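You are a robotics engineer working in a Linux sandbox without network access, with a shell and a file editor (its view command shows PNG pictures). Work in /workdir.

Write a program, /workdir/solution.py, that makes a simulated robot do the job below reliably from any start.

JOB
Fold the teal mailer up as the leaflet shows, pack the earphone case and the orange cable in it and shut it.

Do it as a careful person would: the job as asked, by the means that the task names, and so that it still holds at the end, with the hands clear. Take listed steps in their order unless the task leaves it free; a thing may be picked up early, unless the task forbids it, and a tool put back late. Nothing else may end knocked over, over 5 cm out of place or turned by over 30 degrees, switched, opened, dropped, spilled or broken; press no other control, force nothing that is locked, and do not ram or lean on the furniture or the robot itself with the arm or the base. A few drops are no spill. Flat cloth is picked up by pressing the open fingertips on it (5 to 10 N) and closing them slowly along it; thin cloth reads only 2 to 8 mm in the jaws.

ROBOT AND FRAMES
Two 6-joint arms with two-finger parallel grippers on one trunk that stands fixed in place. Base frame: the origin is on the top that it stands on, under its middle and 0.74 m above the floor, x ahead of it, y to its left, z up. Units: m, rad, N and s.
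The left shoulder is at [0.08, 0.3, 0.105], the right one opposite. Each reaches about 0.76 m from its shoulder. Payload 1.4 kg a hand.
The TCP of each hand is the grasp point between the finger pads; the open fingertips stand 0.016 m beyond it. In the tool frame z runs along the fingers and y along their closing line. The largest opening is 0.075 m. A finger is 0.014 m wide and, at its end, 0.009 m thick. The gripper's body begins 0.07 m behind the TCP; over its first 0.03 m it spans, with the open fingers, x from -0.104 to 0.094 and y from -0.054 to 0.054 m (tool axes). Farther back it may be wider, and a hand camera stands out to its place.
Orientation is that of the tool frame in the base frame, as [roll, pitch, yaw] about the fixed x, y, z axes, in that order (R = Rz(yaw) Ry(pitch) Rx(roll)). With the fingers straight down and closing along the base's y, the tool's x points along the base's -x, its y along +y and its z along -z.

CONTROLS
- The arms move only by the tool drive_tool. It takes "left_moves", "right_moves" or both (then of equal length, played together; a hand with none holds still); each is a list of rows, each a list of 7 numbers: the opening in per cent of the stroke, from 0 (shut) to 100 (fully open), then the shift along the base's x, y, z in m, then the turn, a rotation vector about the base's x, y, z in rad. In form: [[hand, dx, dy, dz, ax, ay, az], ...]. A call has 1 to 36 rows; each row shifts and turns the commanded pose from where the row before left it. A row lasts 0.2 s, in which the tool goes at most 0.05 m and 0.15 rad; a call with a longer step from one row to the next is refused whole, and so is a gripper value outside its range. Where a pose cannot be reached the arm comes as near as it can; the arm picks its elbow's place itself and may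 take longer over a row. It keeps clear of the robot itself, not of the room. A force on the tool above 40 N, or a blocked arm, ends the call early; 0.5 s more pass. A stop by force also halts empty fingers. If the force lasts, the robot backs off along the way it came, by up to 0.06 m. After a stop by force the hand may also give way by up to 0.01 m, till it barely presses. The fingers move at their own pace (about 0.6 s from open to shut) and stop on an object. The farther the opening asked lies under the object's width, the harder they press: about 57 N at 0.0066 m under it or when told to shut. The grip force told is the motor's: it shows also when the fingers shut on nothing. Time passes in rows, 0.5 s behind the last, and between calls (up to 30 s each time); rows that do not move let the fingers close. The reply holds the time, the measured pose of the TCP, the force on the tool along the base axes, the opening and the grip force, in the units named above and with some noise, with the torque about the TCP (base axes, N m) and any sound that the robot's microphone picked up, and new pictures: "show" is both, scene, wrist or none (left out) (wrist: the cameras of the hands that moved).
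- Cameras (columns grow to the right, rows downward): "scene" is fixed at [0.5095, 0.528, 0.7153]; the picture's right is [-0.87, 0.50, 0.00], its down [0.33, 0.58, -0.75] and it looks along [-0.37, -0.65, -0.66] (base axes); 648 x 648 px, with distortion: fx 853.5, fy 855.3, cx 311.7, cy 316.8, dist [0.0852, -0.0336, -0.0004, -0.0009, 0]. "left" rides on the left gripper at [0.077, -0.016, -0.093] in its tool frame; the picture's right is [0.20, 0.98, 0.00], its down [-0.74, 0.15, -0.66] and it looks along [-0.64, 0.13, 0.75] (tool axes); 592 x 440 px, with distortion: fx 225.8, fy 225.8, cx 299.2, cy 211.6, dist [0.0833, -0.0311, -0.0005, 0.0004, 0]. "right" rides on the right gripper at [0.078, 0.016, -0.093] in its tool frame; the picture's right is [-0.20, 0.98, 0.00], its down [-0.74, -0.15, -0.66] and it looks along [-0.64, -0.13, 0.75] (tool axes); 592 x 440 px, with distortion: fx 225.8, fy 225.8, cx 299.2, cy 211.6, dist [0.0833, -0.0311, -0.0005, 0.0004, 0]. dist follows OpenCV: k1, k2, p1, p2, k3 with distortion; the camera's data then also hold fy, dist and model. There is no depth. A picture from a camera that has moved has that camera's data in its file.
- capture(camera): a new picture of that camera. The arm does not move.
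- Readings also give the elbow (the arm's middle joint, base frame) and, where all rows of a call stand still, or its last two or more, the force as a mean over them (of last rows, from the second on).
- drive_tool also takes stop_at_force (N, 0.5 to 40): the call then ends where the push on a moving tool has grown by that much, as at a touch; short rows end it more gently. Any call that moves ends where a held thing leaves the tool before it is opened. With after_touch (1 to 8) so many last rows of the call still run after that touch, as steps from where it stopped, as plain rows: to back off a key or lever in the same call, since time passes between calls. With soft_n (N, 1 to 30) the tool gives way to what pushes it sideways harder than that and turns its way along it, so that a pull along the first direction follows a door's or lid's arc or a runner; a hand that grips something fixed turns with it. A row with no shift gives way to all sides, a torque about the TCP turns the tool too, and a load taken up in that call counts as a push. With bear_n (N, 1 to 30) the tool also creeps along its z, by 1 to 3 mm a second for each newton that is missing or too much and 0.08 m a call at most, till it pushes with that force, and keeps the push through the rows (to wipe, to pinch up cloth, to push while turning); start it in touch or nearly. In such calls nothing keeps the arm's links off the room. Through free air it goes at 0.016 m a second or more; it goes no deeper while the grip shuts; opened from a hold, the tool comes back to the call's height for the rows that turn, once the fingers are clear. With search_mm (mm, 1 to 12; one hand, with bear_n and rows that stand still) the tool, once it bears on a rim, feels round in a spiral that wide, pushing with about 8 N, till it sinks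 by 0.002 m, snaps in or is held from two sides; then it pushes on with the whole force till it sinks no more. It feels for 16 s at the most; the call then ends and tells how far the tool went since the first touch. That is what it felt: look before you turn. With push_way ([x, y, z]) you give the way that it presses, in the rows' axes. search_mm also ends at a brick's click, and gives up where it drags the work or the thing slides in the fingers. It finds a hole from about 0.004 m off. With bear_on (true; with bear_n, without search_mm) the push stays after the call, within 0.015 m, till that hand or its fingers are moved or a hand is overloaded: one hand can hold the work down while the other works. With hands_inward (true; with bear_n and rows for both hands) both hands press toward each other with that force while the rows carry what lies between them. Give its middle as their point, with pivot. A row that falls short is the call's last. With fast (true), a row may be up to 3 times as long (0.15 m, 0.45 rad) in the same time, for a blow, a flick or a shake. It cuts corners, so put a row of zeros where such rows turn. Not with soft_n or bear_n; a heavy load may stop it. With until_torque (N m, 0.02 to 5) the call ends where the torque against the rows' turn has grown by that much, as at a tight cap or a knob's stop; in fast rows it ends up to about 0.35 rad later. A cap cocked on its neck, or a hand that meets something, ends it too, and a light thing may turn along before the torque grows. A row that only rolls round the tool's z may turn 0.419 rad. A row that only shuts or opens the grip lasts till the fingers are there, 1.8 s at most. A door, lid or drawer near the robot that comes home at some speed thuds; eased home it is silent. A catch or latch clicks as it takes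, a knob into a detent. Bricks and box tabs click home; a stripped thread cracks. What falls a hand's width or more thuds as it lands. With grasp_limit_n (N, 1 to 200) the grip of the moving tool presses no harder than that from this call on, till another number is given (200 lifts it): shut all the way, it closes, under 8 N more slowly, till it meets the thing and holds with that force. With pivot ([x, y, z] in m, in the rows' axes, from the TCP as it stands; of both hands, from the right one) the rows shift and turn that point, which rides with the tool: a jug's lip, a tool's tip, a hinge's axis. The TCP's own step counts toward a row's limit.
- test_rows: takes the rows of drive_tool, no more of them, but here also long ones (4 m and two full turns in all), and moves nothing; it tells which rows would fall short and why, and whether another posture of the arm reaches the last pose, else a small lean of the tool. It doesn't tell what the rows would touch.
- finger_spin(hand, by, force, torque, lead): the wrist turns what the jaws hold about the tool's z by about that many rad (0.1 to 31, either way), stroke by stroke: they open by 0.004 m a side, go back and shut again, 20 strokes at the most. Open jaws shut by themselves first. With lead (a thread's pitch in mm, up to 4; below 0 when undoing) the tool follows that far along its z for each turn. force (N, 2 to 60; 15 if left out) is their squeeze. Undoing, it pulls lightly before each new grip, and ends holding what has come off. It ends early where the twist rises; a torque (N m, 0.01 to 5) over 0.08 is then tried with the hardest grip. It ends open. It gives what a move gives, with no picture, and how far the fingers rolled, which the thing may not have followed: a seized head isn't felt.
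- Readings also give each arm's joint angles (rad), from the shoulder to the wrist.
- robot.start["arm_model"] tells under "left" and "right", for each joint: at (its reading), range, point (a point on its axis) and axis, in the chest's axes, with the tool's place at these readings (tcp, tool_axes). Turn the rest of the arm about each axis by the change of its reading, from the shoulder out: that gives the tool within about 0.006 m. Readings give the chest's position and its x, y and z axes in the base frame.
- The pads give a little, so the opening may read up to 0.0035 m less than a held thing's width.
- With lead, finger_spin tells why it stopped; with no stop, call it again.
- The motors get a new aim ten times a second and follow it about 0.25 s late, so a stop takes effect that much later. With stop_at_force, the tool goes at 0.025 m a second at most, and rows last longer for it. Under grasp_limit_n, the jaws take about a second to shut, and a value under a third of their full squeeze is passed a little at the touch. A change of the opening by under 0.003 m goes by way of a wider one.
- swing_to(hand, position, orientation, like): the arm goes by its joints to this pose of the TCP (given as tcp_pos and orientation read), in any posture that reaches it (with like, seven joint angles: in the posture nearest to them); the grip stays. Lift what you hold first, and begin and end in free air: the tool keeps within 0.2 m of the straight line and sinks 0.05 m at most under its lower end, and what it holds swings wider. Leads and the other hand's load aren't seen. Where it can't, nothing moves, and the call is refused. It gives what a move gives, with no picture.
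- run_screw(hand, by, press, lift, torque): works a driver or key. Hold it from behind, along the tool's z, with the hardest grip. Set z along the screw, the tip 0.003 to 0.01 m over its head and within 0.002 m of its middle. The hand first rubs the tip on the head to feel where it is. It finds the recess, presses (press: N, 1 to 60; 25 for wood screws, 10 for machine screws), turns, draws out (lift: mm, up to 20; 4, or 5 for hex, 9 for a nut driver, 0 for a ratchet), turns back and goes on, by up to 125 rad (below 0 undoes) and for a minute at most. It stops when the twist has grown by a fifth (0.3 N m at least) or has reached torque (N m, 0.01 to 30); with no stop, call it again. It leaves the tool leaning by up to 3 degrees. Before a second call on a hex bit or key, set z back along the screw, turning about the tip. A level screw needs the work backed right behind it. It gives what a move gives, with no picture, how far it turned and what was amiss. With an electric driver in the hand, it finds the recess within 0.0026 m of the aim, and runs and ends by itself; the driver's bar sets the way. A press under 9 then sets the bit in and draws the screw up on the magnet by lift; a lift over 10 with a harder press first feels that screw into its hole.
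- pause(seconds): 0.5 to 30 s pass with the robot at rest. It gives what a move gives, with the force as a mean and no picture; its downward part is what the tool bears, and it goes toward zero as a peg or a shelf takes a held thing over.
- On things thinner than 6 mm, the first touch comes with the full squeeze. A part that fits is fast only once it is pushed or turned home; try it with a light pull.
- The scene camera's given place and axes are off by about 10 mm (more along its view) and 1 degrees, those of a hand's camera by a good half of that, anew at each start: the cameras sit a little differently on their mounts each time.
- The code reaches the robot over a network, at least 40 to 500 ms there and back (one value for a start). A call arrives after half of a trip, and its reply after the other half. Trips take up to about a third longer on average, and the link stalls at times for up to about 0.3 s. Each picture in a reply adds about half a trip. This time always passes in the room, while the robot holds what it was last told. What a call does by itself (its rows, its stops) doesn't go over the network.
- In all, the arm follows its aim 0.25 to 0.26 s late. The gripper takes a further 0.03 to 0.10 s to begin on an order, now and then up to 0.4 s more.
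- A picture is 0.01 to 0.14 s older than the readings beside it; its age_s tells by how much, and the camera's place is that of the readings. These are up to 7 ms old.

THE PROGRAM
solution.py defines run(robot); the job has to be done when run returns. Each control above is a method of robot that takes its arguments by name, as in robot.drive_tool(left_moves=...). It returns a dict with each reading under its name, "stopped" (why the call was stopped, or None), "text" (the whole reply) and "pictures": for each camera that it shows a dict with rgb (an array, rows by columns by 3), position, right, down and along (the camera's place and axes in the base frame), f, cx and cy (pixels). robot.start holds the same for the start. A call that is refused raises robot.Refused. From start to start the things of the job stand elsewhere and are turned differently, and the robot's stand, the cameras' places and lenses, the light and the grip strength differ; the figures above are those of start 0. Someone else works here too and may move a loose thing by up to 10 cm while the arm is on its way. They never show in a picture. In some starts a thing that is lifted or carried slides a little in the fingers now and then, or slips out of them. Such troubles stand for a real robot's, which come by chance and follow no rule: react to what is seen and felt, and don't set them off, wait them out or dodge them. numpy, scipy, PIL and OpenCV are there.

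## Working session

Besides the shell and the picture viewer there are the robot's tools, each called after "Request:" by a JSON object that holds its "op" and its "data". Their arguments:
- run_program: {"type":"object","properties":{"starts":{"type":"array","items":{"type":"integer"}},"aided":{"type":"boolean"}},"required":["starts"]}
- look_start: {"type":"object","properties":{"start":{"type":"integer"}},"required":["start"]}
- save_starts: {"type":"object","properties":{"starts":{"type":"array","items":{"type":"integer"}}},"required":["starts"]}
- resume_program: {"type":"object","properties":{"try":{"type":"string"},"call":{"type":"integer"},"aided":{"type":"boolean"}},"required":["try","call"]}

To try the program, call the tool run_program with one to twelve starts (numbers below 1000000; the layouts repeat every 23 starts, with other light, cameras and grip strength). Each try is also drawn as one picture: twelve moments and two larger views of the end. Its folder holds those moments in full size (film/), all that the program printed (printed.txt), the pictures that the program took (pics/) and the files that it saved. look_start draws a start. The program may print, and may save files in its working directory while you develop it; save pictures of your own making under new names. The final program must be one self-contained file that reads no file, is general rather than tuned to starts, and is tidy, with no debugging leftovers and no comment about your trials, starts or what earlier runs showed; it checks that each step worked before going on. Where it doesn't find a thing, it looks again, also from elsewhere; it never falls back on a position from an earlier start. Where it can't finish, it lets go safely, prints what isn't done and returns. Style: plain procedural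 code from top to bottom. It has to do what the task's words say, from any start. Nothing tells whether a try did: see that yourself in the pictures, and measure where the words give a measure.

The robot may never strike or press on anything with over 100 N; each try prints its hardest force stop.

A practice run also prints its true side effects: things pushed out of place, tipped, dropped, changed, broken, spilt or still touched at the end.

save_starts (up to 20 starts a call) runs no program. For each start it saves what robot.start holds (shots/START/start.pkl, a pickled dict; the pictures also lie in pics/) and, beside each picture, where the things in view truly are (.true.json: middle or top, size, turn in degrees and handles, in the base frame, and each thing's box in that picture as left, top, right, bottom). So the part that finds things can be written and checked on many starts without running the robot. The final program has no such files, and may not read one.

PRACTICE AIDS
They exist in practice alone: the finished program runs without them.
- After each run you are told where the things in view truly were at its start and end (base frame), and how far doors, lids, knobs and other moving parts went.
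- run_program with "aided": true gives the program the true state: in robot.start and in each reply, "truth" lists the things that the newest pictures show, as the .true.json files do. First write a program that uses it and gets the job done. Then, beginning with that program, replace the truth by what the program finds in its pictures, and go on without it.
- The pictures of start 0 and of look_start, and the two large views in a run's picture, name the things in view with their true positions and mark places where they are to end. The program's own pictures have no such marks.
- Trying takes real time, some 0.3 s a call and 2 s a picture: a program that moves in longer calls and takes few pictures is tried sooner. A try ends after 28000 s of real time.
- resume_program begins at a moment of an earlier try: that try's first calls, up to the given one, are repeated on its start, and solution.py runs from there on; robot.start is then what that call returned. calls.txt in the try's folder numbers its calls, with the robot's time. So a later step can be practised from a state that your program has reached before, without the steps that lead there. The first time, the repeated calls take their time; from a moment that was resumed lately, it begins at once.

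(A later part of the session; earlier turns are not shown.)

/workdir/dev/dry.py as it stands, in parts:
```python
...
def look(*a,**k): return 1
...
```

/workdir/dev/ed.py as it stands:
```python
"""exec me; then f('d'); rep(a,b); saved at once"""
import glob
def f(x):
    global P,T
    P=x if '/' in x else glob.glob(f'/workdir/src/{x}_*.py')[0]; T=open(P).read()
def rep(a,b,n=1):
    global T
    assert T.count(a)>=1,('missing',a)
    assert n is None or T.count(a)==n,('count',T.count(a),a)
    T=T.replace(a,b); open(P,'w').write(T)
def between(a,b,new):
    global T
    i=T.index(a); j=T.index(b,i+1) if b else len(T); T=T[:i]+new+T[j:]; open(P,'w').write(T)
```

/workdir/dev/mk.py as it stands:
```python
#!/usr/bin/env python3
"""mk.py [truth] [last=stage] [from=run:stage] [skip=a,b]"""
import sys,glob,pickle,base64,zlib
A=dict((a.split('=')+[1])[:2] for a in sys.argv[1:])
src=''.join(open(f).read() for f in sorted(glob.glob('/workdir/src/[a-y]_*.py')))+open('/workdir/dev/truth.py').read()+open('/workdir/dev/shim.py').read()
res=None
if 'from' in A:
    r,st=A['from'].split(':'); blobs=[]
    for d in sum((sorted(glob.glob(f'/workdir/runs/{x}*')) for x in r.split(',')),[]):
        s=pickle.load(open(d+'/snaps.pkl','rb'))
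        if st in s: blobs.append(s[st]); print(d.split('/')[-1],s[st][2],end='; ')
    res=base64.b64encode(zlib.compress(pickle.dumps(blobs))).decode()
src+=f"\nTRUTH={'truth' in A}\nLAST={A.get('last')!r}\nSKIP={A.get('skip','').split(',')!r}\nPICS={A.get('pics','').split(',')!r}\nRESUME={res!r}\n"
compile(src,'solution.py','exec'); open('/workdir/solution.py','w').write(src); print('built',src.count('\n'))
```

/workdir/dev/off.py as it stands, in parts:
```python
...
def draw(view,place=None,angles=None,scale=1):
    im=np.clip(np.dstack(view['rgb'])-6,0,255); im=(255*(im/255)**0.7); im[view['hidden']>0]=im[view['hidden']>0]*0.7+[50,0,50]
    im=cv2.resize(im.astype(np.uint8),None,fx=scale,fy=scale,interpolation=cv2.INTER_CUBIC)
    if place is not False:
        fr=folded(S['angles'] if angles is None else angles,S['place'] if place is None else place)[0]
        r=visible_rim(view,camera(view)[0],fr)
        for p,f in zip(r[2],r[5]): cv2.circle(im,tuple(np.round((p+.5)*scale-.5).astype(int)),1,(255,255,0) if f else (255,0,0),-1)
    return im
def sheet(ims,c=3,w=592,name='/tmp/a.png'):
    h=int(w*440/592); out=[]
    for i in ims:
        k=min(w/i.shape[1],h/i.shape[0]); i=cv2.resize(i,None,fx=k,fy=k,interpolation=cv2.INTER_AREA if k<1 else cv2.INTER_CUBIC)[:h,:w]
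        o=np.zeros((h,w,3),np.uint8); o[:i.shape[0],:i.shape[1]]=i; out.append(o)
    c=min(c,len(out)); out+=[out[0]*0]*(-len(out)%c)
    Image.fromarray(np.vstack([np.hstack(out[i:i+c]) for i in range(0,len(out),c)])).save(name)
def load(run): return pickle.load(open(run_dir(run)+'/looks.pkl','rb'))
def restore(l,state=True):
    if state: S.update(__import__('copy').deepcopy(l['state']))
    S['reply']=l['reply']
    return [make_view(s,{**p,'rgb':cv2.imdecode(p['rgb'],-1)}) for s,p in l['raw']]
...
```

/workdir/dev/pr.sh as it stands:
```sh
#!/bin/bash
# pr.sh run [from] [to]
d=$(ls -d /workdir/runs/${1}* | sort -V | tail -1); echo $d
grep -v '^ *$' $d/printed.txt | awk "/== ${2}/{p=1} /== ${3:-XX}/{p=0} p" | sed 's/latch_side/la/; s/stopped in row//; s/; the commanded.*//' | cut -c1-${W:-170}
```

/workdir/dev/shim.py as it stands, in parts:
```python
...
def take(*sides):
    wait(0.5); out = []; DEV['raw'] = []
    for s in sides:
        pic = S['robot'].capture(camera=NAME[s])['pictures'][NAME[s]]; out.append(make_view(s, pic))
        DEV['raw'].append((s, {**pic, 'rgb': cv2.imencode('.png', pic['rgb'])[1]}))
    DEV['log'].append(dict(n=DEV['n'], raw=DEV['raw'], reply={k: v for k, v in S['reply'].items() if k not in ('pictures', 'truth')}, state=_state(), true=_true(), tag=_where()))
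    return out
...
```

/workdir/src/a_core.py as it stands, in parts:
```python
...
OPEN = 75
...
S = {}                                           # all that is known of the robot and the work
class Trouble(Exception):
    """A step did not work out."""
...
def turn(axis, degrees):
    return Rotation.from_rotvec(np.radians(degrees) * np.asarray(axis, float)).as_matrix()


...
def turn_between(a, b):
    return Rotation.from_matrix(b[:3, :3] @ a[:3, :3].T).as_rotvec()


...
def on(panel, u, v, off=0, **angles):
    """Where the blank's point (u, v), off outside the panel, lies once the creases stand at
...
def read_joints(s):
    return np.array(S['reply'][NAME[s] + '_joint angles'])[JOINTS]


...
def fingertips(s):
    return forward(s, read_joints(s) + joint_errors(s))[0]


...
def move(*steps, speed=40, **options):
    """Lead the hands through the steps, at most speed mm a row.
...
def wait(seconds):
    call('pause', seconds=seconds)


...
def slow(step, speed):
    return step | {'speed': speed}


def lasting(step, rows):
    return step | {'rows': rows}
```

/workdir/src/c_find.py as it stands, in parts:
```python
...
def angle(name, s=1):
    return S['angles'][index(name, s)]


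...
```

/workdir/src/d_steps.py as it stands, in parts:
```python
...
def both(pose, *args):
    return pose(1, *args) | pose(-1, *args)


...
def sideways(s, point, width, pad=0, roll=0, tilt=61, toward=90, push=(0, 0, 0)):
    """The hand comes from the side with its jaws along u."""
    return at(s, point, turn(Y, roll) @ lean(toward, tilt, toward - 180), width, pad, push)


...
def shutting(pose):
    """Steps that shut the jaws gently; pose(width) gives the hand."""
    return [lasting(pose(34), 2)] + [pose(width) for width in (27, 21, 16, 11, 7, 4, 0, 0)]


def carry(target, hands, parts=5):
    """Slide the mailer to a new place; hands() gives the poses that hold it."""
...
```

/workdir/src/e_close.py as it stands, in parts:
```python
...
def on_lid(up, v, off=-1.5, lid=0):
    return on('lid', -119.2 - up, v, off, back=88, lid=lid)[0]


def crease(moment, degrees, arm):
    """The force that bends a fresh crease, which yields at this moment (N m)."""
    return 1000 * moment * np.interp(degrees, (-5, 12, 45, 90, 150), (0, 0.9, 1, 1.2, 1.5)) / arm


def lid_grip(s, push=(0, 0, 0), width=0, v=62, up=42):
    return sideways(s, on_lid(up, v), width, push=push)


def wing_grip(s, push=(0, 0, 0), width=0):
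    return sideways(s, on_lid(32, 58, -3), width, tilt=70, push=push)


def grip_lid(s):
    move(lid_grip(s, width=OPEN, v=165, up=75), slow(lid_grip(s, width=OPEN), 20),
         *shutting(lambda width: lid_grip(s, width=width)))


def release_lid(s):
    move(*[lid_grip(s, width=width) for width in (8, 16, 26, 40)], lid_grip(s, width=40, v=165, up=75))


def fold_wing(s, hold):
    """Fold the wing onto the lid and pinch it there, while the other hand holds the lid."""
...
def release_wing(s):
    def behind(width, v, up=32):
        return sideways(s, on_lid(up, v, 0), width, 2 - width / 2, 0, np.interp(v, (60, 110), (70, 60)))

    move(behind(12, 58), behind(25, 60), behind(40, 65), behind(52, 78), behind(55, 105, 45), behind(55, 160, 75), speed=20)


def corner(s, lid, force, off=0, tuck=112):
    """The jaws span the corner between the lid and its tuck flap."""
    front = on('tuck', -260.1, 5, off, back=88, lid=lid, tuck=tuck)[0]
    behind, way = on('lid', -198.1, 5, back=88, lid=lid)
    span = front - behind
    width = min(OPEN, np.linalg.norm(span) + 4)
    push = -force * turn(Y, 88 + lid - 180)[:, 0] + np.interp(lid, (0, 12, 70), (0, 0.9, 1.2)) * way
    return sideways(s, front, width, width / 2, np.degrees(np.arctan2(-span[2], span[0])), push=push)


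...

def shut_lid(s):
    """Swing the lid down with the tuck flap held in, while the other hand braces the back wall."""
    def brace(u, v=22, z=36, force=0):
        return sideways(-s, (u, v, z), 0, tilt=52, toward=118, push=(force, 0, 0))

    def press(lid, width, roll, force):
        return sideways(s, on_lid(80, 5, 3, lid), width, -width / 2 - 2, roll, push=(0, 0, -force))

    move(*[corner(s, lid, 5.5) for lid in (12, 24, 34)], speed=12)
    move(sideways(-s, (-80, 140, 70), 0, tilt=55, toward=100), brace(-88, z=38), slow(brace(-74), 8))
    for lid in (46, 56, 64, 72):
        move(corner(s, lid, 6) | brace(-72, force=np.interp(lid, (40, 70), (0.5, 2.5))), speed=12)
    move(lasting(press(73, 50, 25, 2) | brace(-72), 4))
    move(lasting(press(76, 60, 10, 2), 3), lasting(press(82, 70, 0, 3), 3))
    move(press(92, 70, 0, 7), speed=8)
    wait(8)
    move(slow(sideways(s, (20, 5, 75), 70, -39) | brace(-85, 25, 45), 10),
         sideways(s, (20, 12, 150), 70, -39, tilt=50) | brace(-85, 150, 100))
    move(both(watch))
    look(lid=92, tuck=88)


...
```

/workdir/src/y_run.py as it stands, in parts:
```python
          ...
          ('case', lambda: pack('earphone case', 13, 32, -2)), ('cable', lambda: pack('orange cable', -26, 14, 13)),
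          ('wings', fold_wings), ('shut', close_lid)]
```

```bash
cd /workdir; cat > /tmp/e.py <<'E'
exec(open('/workdir/dev/ed.py').read())
f('e')
between('def corner(','def shut_lid(','''def bend_tuck(s):
    """Pinch the tuck flap and roll it forward once, while the other hand holds the lid."""
    def pinch(degrees, width=0, v=55):
        point = on('tuck', -261, v, -1.5, back=88, lid=2, tuck=degrees)[0]
        return sideways(s, point + max(0, v - 55) * 0.18 * turn(Y, degrees)[:, 2], width, roll=degrees, tilt=80)

    move(pinch(0, OPEN, 160), slow(pinch(0, OPEN), 20), *shutting(lambda width: pinch(0, width)))
    move(*[pinch(degrees) for degrees in range(10, 101, 10)], speed=10)
    wait(3)
    move(*[pinch(degrees) for degrees in range(90, 55, -10)], speed=10)
    move(*[pinch(56, width) for width in (8, 16, 26, 36)], pinch(56, 36, 150), speed=20)
    move(sideways(s, (-60, 175, 150), OPEN))


def corner(s, lid, tuck, force, off=0):
    """The jaws span the corner between the lid and its tuck flap."""
    front = on('tuck', -260.1, 5, off, back=88, lid=lid, tuck=tuck)[0]
    behind, way = on('lid', -198.1, 5, back=88, lid=lid)
    span = front - behind
    width = min(OPEN, np.linalg.norm(span) + 4)
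    push = -force * turn(Y, 88 + lid - 180)[:, 0] + np.interp(lid, (0, 12, 70), (0, 0.9, 1.2)) * way
    return sideways(s, front, width, width / 2, np.degrees(np.arctan2(-span[2], span[0])), push=push)


def fold_tuck(s):
    """Press the tuck flap down until the jaws have the lid's corner between them."""
    def fold(degrees, roll, off=-2, arm=38, width=OPEN):
        point, way = on('tuck', -229.1 - arm, 5, off, back=88, lid=2, tuck=degrees)
        push = way * crease(0.14, degrees, arm) * np.clip((degrees - 55) / 45, 0, 1)
        pad = width / 2 + np.interp(degrees, (50, 110), (7, 0))
        return sideways(s, point - push[2] * X, width, pad, roll, push=push) | wing_grip(-s, push * [-1, 0, 0])

    move(sideways(s, (-50, 150, 200), OPEN, 44, -10), sideways(s, (-40, 40, 230), OPEN, 44, -15), fold(50, -15, 18))
    move(fold(60, -15), fold(75, -20), speed=10)
    move(fold(90, -25), fold(108, -28, -2, 36, 66), speed=10)
    move(lasting(corner(s, 0, 112, 5.5, -2) | wing_grip(-s), 4))


''')
between('def shut_lid(',None,'''def profile(s):
    """A pose from which the hand's camera sees the lid and its tuck flap edge on."""
    return sideways(s, (0, 170, 150), OPEN, tilt=55)


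def shut_lid(s):
    """Swing the lid down with the tuck flap held in, while the other hand braces the back wall."""
    def brace(u, v=22, z=36, force=0):
        return sideways(-s, (u, v, z), 0, tilt=52, toward=118, push=(force, 0, 0))

    def press(lid, width, roll, force):
        return sideways(s, on_lid(80, 5, 3, lid), width, -width / 2 - 2, roll, push=(0, 0, -force))

    tuck = 112
    for lids in ((4,), (12, 22), (34,)):
        if angle('tuck') < 95:
            raise Trouble('the tuck flap is not held in')
        tuck += np.clip(116 - angle('tuck'), -8, 12)
        move(*[lasting(corner(s, lid, tuck, 5.5), 3) for lid in lids], speed=12)
        look(lid=lids[-1], tuck=114)
    move(sideways(-s, (-80, 140, 70), 0, tilt=55, toward=100), brace(-88, z=38), slow(brace(-74), 8))
    for lid in (46, 56, 64, 72):
        move(corner(s, lid, tuck, 6) | brace(-72, force=np.interp(lid, (40, 70), (0.5, 2.5))), speed=12)
        look(lid=lid, tuck=114)
    move(lasting(press(73, 50, 25, 2) | brace(-72), 4))
    move(lasting(press(76, 60, 10, 2), 3), lasting(press(82, 70, 0, 3), 3))
    move(press(92, 70, 0, 7), speed=8)
    wait(8)
    move(slow(sideways(s, (20, 5, 75), 70, -39) | brace(-85, 25, 45), 10),
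         sideways(s, (20, 12, 150), 70, -39, tilt=50) | brace(-85, 150, 100))
    move(both(watch))
    look(lid=92, tuck=88)


def hold_lid():
    grip_lid(-1)
    carry((min(300, S['edge'] - 55), -15, 4), lambda: lid_grip(-1) | profile(1))
    look()
    bend_tuck(1)
    look(tuck=55)


def fold_wings():
    fold_wing(1, lid_grip)
    release_lid(-1)
    fold_wing(-1, wing_grip)
    release_wing(1)
    move(profile(1))
    look(wing=90)


def take_corner():
    fold_tuck(1)
    release_wing(-1)
    move(profile(-1))
    look(tuck=112, wing=103)
''')
f('y')
rep("('wings', fold_wings), ('shut', close_lid)]","('wings', hold_lid), ('wing2', fold_wings), ('corner', take_corner), ('shut', lambda: shut_lid(1))]")
E
python3 /tmp/e.py; python3 dev/dry.py 080 wings 2>&1 | tail -30; dev/mk.py truth from=080:wings
```

```text
== wings 0
  short left move 9 1 5 [ -3.   2. 113.  87.   9. -54.]
== wing2 28
== corner 59
== shut 71
Traceback (most recent call last):
  File "/workdir/dev/dry.py", line 28, in <module>
    print('==',name,round(S['robot'].t)); stage()
                                          ~~~~~^^
  File "<string>", line 1203, in <lambda>
  File "<string>", line 1155, in shut_lid
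Trouble: the tuck flap is not held in
080_start3 291; built 1322
```

Request:
{"op": "resume_program", "data": {"try": "080_start3", "call": 291, "aided": true}}

```text
start 3: the program ran to its end; ended at 618 s after 55 calls; force stops 0; side effects: parcel lid is still touched; parcel flap is still touched; picture: runs/081_start3/film.png
truly, at the start (base frame, m): teal mailer middle [0.227, -0.077, 0.002], turned 86.0 degrees; earphone case middle [0.152, 0.198, 0.01], turned 94.0 degrees; teal mailer inside top [0.223, -0.077, 0.003], turned 86.0 degrees; orange cable middle [0.21, -0.423, 0.009], turned -168.0 degrees; yellow cloth middle [0.181, -0.615, 0.006]; teal mailer right inner wall middle [0.241, 0.116, 0.002], turned to 0.0 degrees (shut 90.0, open 0.0); teal mailer left inner wall middle [0.213, -0.271, 0.002], turned to 0.0 degrees (shut 90.0, open 0.0); teal mailer right wall top middle [0.239, 0.082, 0.002], turned to 0.0 degrees (shut 90.0, open 0.0); teal mailer right front ear middle [0.322, 0.031, 0.002], turned to -0.0 degrees (shut 90.0, open 0.0); blue towel middle [-0.093, -0.617, 0.01]; teal mailer left wall top middle [0.215, -0.237, 0.002], turned to 0.0 degrees (shut 90.0, open 0.0); teal mailer right outer wall middle [0.236, 0.047, 0.002], turned to -0.0 degrees (shut 90.0, open 0.0); teal mailer left outer wall middle [0.218, -0.202, 0.002], turned to -0.0 degrees (shut 90.0, open 0.0); teal mailer left back ear middle [0.132, -0.186, 0.002], turned to 0.0 degrees (shut 90.0, open 0.0); teal mailer left front ear middle [0.305, -0.198, 0.002], turned to -0.0 degrees (shut 90.0, open 0.0); teal mailer right back ear middle [0.149, 0.044, 0.002], turned to 0.0 degrees (shut 90.0, open 0.0)
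truly, at the end (base frame, m): teal mailer middle [0.317, -0.021, 0.003], turned 98.0 degrees; earphone case middle [0.333, 0.013, 0.014], turned 98.0 degrees; teal mailer inside top [0.314, -0.021, 0.004], turned 98.0 degrees; orange cable middle [0.294, -0.031, 0.013], turned -82.0 degrees; teal mailer tuck flap middle [0.246, -0.031, 0.201], turned to -7.2 degrees (shut 90.0, open 0.0); teal mailer lid middle [0.253, -0.03, 0.119], turned to 2.4 degrees (shut 90.0, open 0.0); teal mailer right lid wing middle [0.265, 0.049, 0.121], turned to 103.3 degrees (shut 90.0, open 0.0); teal mailer left lid wing middle [0.286, -0.103, 0.121], turned to 103.4 degrees (shut 90.0, open 0.0); teal mailer left wall top middle [0.329, -0.11, 0.066], turned to 86.9 degrees (shut 90.0, open 0.0); teal mailer right wall top middle [0.304, 0.068, 0.066], turned to 85.4 degrees (shut 90.0, open 0.0); teal mailer back wall middle [0.259, -0.029, 0.033], turned to 85.8 degrees (shut 90.0, open 0.0); teal mailer left outer wall middle [0.33, -0.114, 0.034], turned to 89.5 degrees (shut 90.0, open 0.0); teal mailer right inner wall middle [0.305, 0.065, 0.035], turned to 93.9 degrees (shut 90.0, open 0.0); teal mailer left back ear middle [0.296, -0.115, 0.034], turned to 89.5 degrees (shut 90.0, open 0.0); teal mailer left inner wall middle [0.329, -0.107, 0.035], turned to 92.4 degrees (shut 90.0, open 0.0); teal mailer right outer wall middle [0.304, 0.072, 0.034], turned to 89.5 degrees (shut 90.0, open 0.0)
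truly, parts that move: teal mailer right inner wall turns from 90 (shut) to 0 (open) degrees: 0 at the start, 0 to 109.7 on the way, 93.9 at the end; teal mailer left inner wall turns from 90 (shut) to 0 (open) degrees: 0 at the start, 0 to 109.5 on the way, 92.4 at the end; teal mailer right wall top turns from 90 (shut) to 0 (open) degrees: 0 at the start, 0 to 98.5 on the way, 85.4 at the end; teal mailer right front ear turns from 90 (shut) to 0 (open) degrees: -0 at the start, -0 to 96.7 on the way, 89.5 at the end; teal mailer left wall top turns from 90 (shut) to 0 (open) degrees: 0 at the start, 0 to 90.5 on the way, 86.9 at the end; teal mailer right outer wall turns from 90 (shut) to 0 (open) degrees: -0 at the start, -0 to 90.7 on the way, 89.5 at the end; teal mailer left outer wall turns from 90 (shut) to 0 (open) degrees: -0 at the start, -0 to 90.6 on the way, 89.5 at the end; teal mailer left back ear turns from 90 (shut) to 0 (open) degrees: 0 at the start, 0 to 93.6 on the way, 89.5 at the end
```

```bash
cd /workdir; dev/pr.sh 081 wings | sed 's/Cl=.*F=8[0-9] //; s/Ol=90 Or=90//'
```

```text
/workdir/runs/081_start3
== wings 291
[292] grip_lid:1 r(-62,-59,107) e(0,3,1) w2 | 310,7,-4  B=84 Ir=92 L=5 
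[293] carry:6 l(3,168,153) e(2,0,3) w75 r(-62,-60,106) e(-1,5,0) w2 | 300,-12,4  
[297] LOOK hold_lid:3 300,-12,4 B=84 Il=94 Ir=92 L=5 
[298] bend_tuck:6 l(-62,55,209) e(-2,0,3) w1 | 301,-13,3  
[299] bend_tuck:7 l(-27,61,202) e(0,-4,34) w13 | 290,-27,-5 tilt6 L=20 T=22 Wr=7
[301] bend_tuck:9 l(-29,61,204) e(2,-3,14) w6 | 293,-25,-3  L=11
[302] bend_tuck:10 l(-23,152,204) e(-1,-1,2) w36 | 302,-16,3 tilt1 L=6 T=10 Wr=0
[303] bend_tuck:11 l(-65,176,153) e(0,-1,3) w75 | 302,-15,3 tilt1 
[307] LOOK hold_lid:5 302,-15,3 B=86 Il=94 Ir=92 L=6  T=10
== wing2 307
   REACH left   row 3 (row 3: the arm would meet the robot's body; short by 0.015 m and 0.0 rad)
   REACH left   row 1 (row 1: the arm would meet the robot's body; short by 0.017 m and 0.0 rad)
   REACH left   row 1 (row 1: the arm would meet the robot's body; short by 0.015 m and 0.0 rad)
[310] fold_wing:10 l(-115,172,132) e(15,56,17) w75 r(-63,-57,108) e(-1,4,2) w2 | 303,-15,4 tilt1 EBl=90 L=4
   REACH left   row 1 (row 1: the arm would meet the robot's body; short by 0.019 m and 0.0 rad)
   REACH left   row 1 (row 1: the arm would meet the robot's body; short by 0.018 m and 0.0 rad)
[313] fold_wing:11 l(-65,124,120) e(15,0,4) w75 r(-62,-56,109) e(-3,-1,3) w2 | 302,-23,2 tilt1 L=6 Wl=44
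[314] fold_wing:13 l(-60,116,119) e(10,0,2) w75 r(-62,-56,109) e(-4,-1,3) w2 | 302,-23,2 tilt1 Wl=54
[315] fold_wing:13 l(-53,105,120) e(10,-1,3) w75 r(-62,-55,109) e(-3,0,3) w2 | 302,-22,3 tilt2 Wl=69
[316] fold_wing:13 l(-54,90,121) e(6,-3,4) w75 r(-62,-56,110) e(-2,0,3) w2 | 302,-21,3 tilt2 Il=94 Wl=86
[317] fold_wing:13 l(-56,74,121) e(3,-5,8) w62 r(-62,-57,109) e(-1,0,3) w2 | 303,-20,3 tilt1 L=4 Wl=108
[318] fold_wing:13 l(-52,68,113) e(3,-2,6) w42 r(-61,-56,109) e(-1,0,3) w2 | 302,-20,4 tilt1 Wl=121
[319] fold_wing:14 l(-61,63,99) e(1,-1,3) w4 r(-61,-56,109) e(1,-1,3) w2 | 305,-22,2 tilt1 Wl=172
[320] release_lid:1 r(-58,-165,132) e(-1,-5,-7) w41 | 304,-22,1 tilt1 EFl=90 Wr=2
[321] fold_wing:10 l(-60,62,99) e(1,-1,2) w4 r(-128,-115,112) e(-1,-4,-3) w75 | 303,-22,1 tilt1 
[322] fold_wing:11 l(-61,61,99) e(4,-2,3) w4 r(-94,-116,111) e(-5,-4,-6) w75 | 310,-18,4  Wr=29
[323] fold_wing:13 l(-61,61,99) e(6,-1,3) w4 r(-86,-110,111) e(-5,-4,-6) w75 | 312,-17,4  Wr=43
[324] fold_wing:13 l(-61,61,99) e(6,-1,3) w4 r(-79,-99,112) e(-3,-4,-6) w75 | 312,-17,4  Wr=66
[325] fold_wing:13 l(-61,62,98) e(6,-1,2) w4 r(-77,-86,112) e(-5,-4,-5) w75 | 312,-18,4  Wr=88
[326] fold_wing:13 l(-61,60,99) e(6,-1,3) w4 r(-71,-75,111) e(-7,-4,-3) w61 | 310,-19,2  Wr=117
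[327] fold_wing:13 l(-60,61,99) e(5,-1,3) w4 r(-61,-66,103) e(-1,-6,-4) w42 | 307,-21,1  Wr=131
[328] fold_wing:14 l(-61,61,99) e(4,-2,3) w4 r(-62,-60,92) e(3,-7,-4) w4 | 309,-19,3  Wr=172
[329] release_wing:4 l(-38,164,135) e(0,0,-4) w55 | 306,-18,4  Wl=103
[330] fold_wings:5 l(-2,173,146) e(-2,0,-4) w75 | 306,-18,4  
[334] LOOK fold_wings:6 306,-18,4 B=86 Il=94 Ir=92 L=4  T=10 Wl=103 Wr=172
== corner 334
[335] fold_tuck:8 l(-80,5,204) e(1,0,2) w75 r(-59,-63,92) e(-2,-4,-4) w4 | 302,-16,6  
[336] fold_tuck:9 l(-53,8,164) e(2,4,-5) w75 r(-59,-62,92) e(-3,-4,-4) w4 | 302,-16,6  T=13
[337] fold_tuck:10 l(-39,7,160) e(7,1,14) w66 r(-59,-61,92) e(-2,-5,-4) w4 | 303,-18,6  L=6 T=18
   STOP  4 (left hand): the held thing left the tool
[339] fold_tuck:11 l(-49,9,162) e(4,-2,10) w40 r(-60,-60,93) e(3,-7,-4) w4 | 310,-22,5  L=4 T=-10
   STOP  5 (left hand): the held thing left the tool
[341] release_wing:4 r(-54,-151,138) e(-2,1,-1) w55 | 313,-23,7 tilt1 L=2 T=-7 Wr=103
[342] take_corner:3 r(-16,-165,150) e(-1,-1,0) w75 | 313,-23,7 tilt1 
[346] LOOK take_corner:4 313,-23,7 B=86 Il=94 Ir=92 L=2  T=-7 Wl=103 Wr=103
== shut 346
FAILED corner', take_corner), ('shut', lambda: shut_lid(1))]
                                                                                          ~~~~~~~~^^^
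  File "solution.py", line 1155, in shut_lid
    raise Trouble('the tuck flap is not held in')
<run_path>.Trouble: the tuck flap is not held in
```

```bash
cd /workdir; ls runs/081_start3/film; sed -n 292,304p runs/081_start3/calls.txt | cut -c1-150; python3 - <<'E'
exec(open('/workdir/dev/off.py').read())
fs=sorted(glob.glob('runs/081_start3/film/*'))
sheet([np.array(Image.open(f).convert('RGB'))[150:600,150:640] for f in fs[1:4]],3,600)
E
```

```text
00_348s.png
01_367s.png
02_412s.png
03_435s.png
04_459s.png
05_485s.png
06_536s.png
07_546s.png
08_568s.png
09_600s.png
10_618s.png
11_618s.png
292 541.5 s drive_tool
293 544.1 s drive_tool
294 545.2 s pause
295 545.2 s capture
296 545.5 s capture
297 545.6 s capture
298 551.4 s drive_tool
299 556.0 s drive_tool
300 559.6 s pause
301 561.8 s drive_tool
302 564.2 s drive_tool
303 566.4 s drive_tool
304 567.5 s pause
```

View /tmp/a.png

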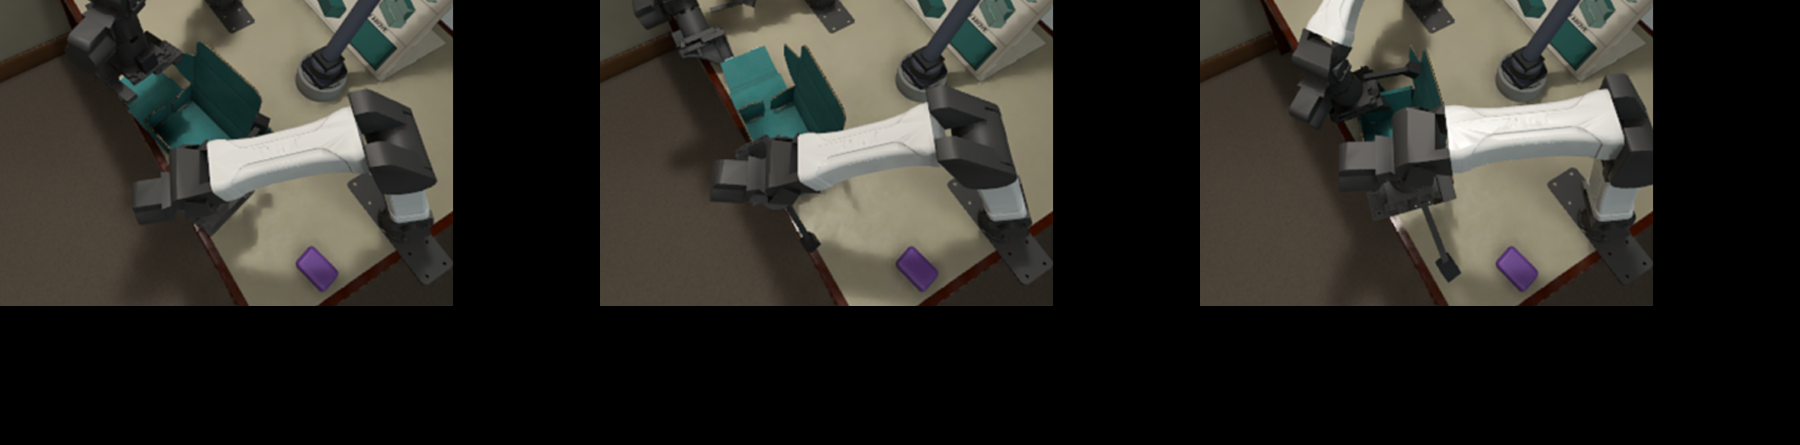

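```bash
cd /workdir; python3 - <<'E'
exec(open('/workdir/dev/ed.py').read())
f('/workdir/dev/mk.py')
rep("res=None\n","res=None\nif 'exp' in A: src+=open('/workdir/dev/'+A['exp']+'.py').read()\n")
E
cat > dev/x1.py <<'E'

def bend_tuck(s):
    def pinch(degrees, width=0, v=55):
        point = on('tuck', -261, v, -1.5, back=88, lid=2, tuck=degrees)[0]
        return sideways(s, point + max(0, v - 55) * 0.18 * turn(Y, degrees)[:, 2], width, roll=degrees, tilt=80) | lid_grip(-1)
    move(pinch(0, OPEN, 160), slow(pinch(0, OPEN), 20), *shutting(lambda width: pinch(0, width)))
    for d in range(10,101,10):
        move(pinch(d), speed=10)
        t=fingertips(1); print(d,np.degrees(turn_between(S['goal'][1][0],t)), np.degrees(read_joints(1)), S['reply']['left_grasp_force'], S['reply']['left_wrist_force'], S['reply']['left_wrist_torque'])
        if d in (30,60,90): take(1,-1,0)
    raise Trouble('end')
E
dev/mk.py truth from=080:wings exp=x1
```

```text
080_start3 291; built 1333
```

Request:
{"op": "resume_program", "data": {"try": "080_start3", "call": 291, "aided": true}}

```text
start 3: the program ran to its end; ended at 568 s after 29 calls; force stops 0; side effects: parcel lid is still touched; parcel flap is still touched; parcel left dust is still touched; picture: runs/082_start3/film.png
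truly, at the start (base frame, m): teal mailer middle [0.227, -0.077, 0.002], turned 86.0 degrees; earphone case middle [0.152, 0.198, 0.01], turned 94.0 degrees; teal mailer inside top [0.223, -0.077, 0.003], turned 86.0 degrees; orange cable middle [0.21, -0.423, 0.009], turned -168.0 degrees; yellow cloth middle [0.181, -0.615, 0.006]; teal mailer right inner wall middle [0.241, 0.116, 0.002], turned to 0.0 degrees (shut 90.0, open 0.0); teal mailer left inner wall middle [0.213, -0.271, 0.002], turned to 0.0 degrees (shut 90.0, open 0.0); teal mailer right wall top middle [0.239, 0.082, 0.002], turned to 0.0 degrees (shut 90.0, open 0.0); teal mailer right front ear middle [0.322, 0.031, 0.002], turned to -0.0 degrees (shut 90.0, open 0.0); blue towel middle [-0.093, -0.617, 0.01]; teal mailer left wall top middle [0.215, -0.237, 0.002], turned to 0.0 degrees (shut 90.0, open 0.0); teal mailer right outer wall middle [0.236, 0.047, 0.002], turned to -0.0 degrees (shut 90.0, open 0.0); teal mailer left outer wall middle [0.218, -0.202, 0.002], turned to -0.0 degrees (shut 90.0, open 0.0); teal mailer left back ear middle [0.132, -0.186, 0.002], turned to 0.0 degrees (shut 90.0, open 0.0); teal mailer left front ear middle [0.305, -0.198, 0.002], turned to -0.0 degrees (shut 90.0, open 0.0); teal mailer right back ear middle [0.149, 0.044, 0.002], turned to 0.0 degrees (shut 90.0, open 0.0)
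truly, at the end (base frame, m): teal mailer middle [0.294, -0.022, 0.005], turned 87.0 degrees; earphone case middle [0.317, 0.007, 0.017], turned 86.0 degrees; teal mailer inside top [0.29, -0.022, 0.006], turned 87.0 degrees; orange cable middle [0.27, -0.027, 0.015], turned -94.0 degrees; teal mailer left lid wing middle [0.237, -0.122, 0.122], turned to 8.1 degrees (shut 90.0, open 0.0); teal mailer left wall top middle [0.287, -0.111, 0.07], turned to 87.0 degrees (shut 90.0, open 0.0); teal mailer tuck flap middle [0.265, -0.017, 0.196], turned to 32.1 degrees (shut 90.0, open 0.0); teal mailer lid middle [0.239, -0.017, 0.12], turned to 13.3 degrees (shut 90.0, open 0.0); teal mailer left back ear middle [0.255, -0.11, 0.037], turned to 89.5 degrees (shut 90.0, open 0.0); teal mailer right lid wing middle [0.246, 0.088, 0.119], turned to 0.0 degrees (shut 90.0, open 0.0); teal mailer left inner wall middle [0.288, -0.108, 0.039], turned to 92.3 degrees (shut 90.0, open 0.0); teal mailer left outer wall middle [0.288, -0.115, 0.039], turned to 89.5 degrees (shut 90.0, open 0.0); teal mailer back wall middle [0.235, -0.018, 0.035], turned to 86.3 degrees (shut 90.0, open 0.0); teal mailer left front ear middle [0.321, -0.114, 0.039], turned to 89.5 degrees (shut 90.0, open 0.0); teal mailer right wall top middle [0.298, 0.069, 0.067], turned to 85.4 degrees (shut 90.0, open 0.0); teal mailer front wall middle [0.352, -0.025, 0.038], turned to 86.7 degrees (shut 90.0, open 0.0)
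truly, parts that move: teal mailer right inner wall turns from 90 (shut) to 0 (open) degrees: 0 at the start, 0 to 93.9 on the way, 93.9 at the end; teal mailer left inner wall turns from 90 (shut) to 0 (open) degrees: 0 at the start, 0 to 92.3 on the way, 92.3 at the end; teal mailer right wall top turns from 90 (shut) to 0 (open) degrees: 0 at the start, 0 to 85.4 on the way, 85.4 at the end; teal mailer right front ear turns from 90 (shut) to 0 (open) degrees: -0 at the start, -0 to 89.5 on the way, 89.5 at the end; teal mailer left wall top turns from 90 (shut) to 0 (open) degrees: 0 at the start, 0 to 87 on the way, 87 at the end; teal mailer right outer wall turns from 90 (shut) to 0 (open) degrees: -0 at the start, -0 to 89.5 on the way, 89.5 at the end; teal mailer left outer wall turns from 90 (shut) to 0 (open) degrees: -0 at the start, -0 to 89.5 on the way, 89.5 at the end; teal mailer left back ear turns from 90 (shut) to 0 (open) degrees: 0 at the start, 0 to 89.5 on the way, 89.5 at the end
```

```bash
cd /workdir; dev/pr.sh 082 wings | sed 's/Cl=.*F=8[0-9] //; s/Ol=90 Or=90//'; python3 - <<'E'
exec(open('/workdir/dev/off.py').read())
L=load('082'); ims=[]
for l in L[1:]:
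    v=restore(l); ims+=[draw(v[0],False),draw(v[2],False)[250:600,200:648]]
sheet(ims[0::2]+ims[1::2],3,500)
E
```

```text
/workdir/runs/082_start3
== wings 291
[292] grip_lid:1 r(-61,-61,106) e(-1,2,0) w2 | 308,8,-4  B=84 Ir=92 L=5 
[293] carry:6 l(2,168,153) e(1,0,3) w75 r(-62,-61,105) e(-1,3,-2) w2 | 300,-12,4  
[297] LOOK hold_lid:3 300,-12,4 B=84 Il=94 Ir=92 L=5 
[298] bend_tuck:4 l(-61,56,208) e(-1,1,2) w2 r(-63,-60,105) e(-1,2,-1) w2 | 301,-12,4  
[299] bend_tuck:6 l(-56,55,208) e(-1,0,3) w2 r(-62,-60,105) e(-2,2,-1) w2 | 301,-13,3  T=4
10 [ 0.1 -2.9 -0.8] [ 25.2 -31.9 140.1   2.5  29.9  -8.8] 56.3 [-3.7, 0.5, 0.4] [0.17, -0.42, -0.02]
[300] bend_tuck:6 l(-49,56,208) e(-2,-1,4) w2 r(-60,-60,105) e(-4,1,-1) w2 | 298,-15,2  L=8 T=8
20 [-0.5 -5.1 -1.5] [ 23.  -27.7 138.9   0.4  25.5  -2.4] 56.4 [-4.3, 0.5, 0.0] [0.81, -0.71, 0.04]
[301] bend_tuck:6 l(-45,57,208) e(-2,-2,6) w3 r(-60,-59,105) e(-6,0,-1) w3 | 297,-18,1  L=10 Wr=2
30 [-1.  -7.1 -2.1] [ 21.3 -23.4 137.6  -2.   21.8   4.6] 56.6 [-0.6, 0.0, 0.2] [0.46, -1.0, -0.01]
[306] bend_tuck:6 l(-42,56,207) e(-3,-2,8) w5 r(-58,-60,105) e(-7,0,-1) w3 | 296,-19,-1  T=10
40 [-1.8 -8.8 -2.3] [ 19.8 -19.6 137.6  -7.   18.4  13.6] 55.6 [-8.0, 0.5, -0.7] [0.26, -1.11, 0.2]
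[307] bend_tuck:6 l(-36,58,207) e(-2,-3,12) w6 r(-56,-58,106) e(-9,-1,-1) w3 | 294,-22,-2  L=11 Wr=3
50 [ -2.5 -10.9  -2.7] [ 18.7 -15.5 137.6 -13.3  15.3  23.3] 55.6 [-5.1, -0.9, 2.1] [0.49, -1.2, 0.27]
[308] bend_tuck:6 l(-33,58,206) e(-2,-4,16) w8 r(-55,-58,106) e(-10,-1,0) w3 | 293,-23,-3  B=86
60 [ -3.3 -13.8  -2.7] [ 18.  -12.  139.  -23.4  13.1  35.2] 56.1 [-4.9, -2.5, 2.4] [0.42, -1.25, 0.38]
[313] bend_tuck:6 l(-29,59,206) e(-1,-4,21) w9 r(-54,-58,106) e(-12,-1,0) w4 | 291,-24,-4 tilt1 T=12 Wr=5
70 [ -3.9 -17.5  -2.5] [ 17.4  -8.3 140.4 -34.9  11.5  47.6] 56.0 [-8.8, -3.1, 2.7] [0.32, -1.44, 0.42]
[314] bend_tuck:6 l(-27,59,206) e(-1,-5,26) w10 r(-54,-58,106) e(-14,-1,0) w4 | 290,-25,-5 tilt1 L=13
80 [ -4.7 -21.3  -2.2] [ 17.1  -3.6 142.4 -51.2  10.4  63.1] 55.7 [-7.4, 0.2, 4.3] [-0.03, -1.71, 0.51]
[315] bend_tuck:6 l(-24,60,203) e(2,-3,28) w11 r(-57,-58,108) e(-14,0,2) w4 | 291,-24,-4 tilt2 T=27 Wr=8
90 [ -4.4 -17.9  -0.2] [ 16.4   3.3 145.1 -71.2  11.3  86.5] 56.3 [-0.8, -2.4, 10.8] [1.2, -1.29, 0.11]
[320] bend_tuck:6 l(-22,61,201) e(3,-3,33) w12 r(-57,-58,107) e(-16,0,1) w5 | 290,-24,-4 tilt2 T=32
100 [ -5.2 -19.8   1.8] [ 16.3   9.9 147.  -89.7  13.3 104.1] 55.8 [4.4, 0.8, 10.5] [1.18, -1.41, 0.09]
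FAILED Traceback (most recent call last):
  File "solution.py", line 1312, in run
    stage()
    ~~~~~^^
  File "solution.py", line 1177, in hold_lid
    bend_tuck(1)
    ~~~~~~~~~^^^
  File "solution.py", line 1327, in bend_tuck
    raise Trouble('end')
<run_path>.Trouble: end
```

View /tmp/a.png

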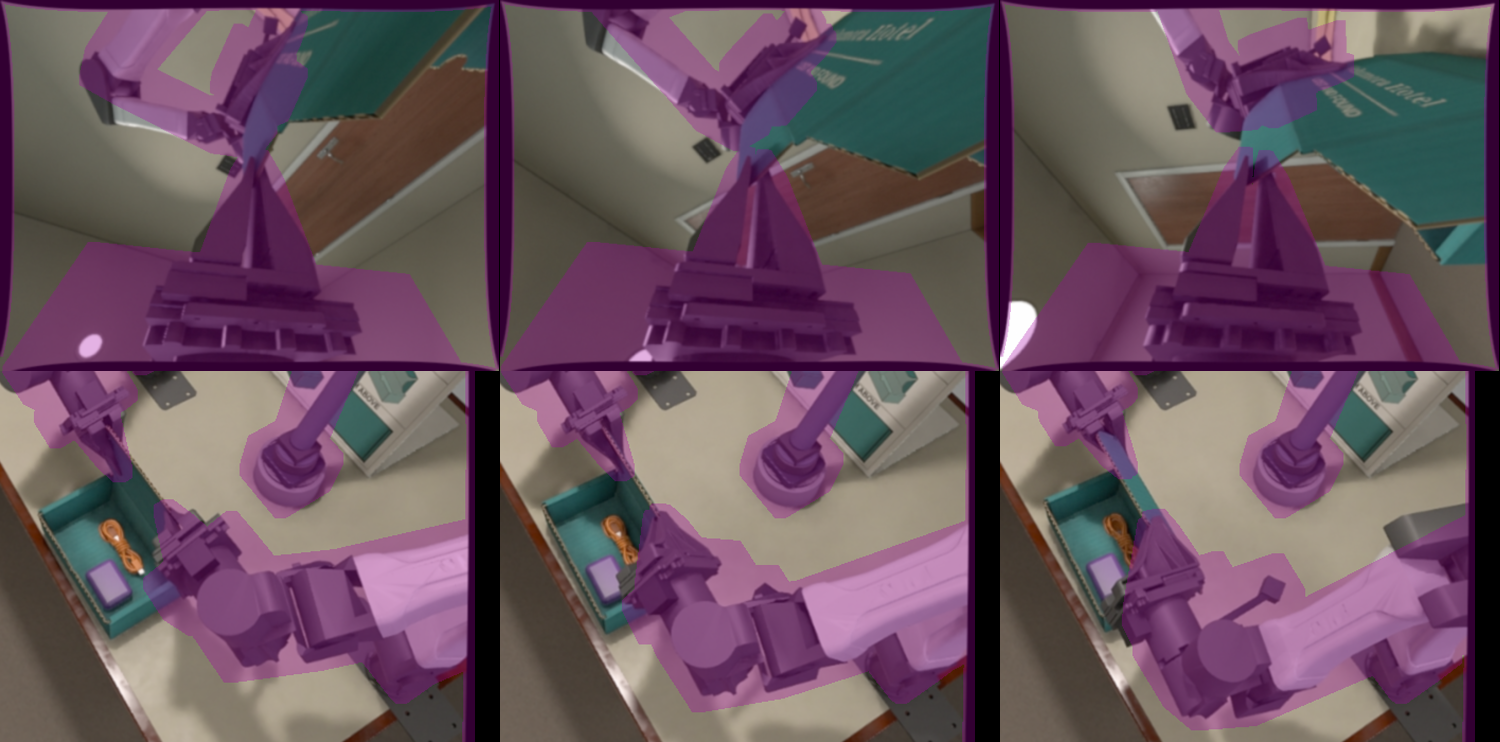

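```bash
cd /workdir; python3 - <<'E'
exec(open('/workdir/dev/off.py').read())
L=load('082'); ims=[]
for l in L[2:]:
    v=restore(l)
    for x in v: x['hidden']*=0
    ims+=[draw(v[0],False)[60:300,200:480],draw(v[1],False),draw(v[2],False)[340:540,240:480]]
sheet(ims,3,560)
E
```

```text
(no output)
```

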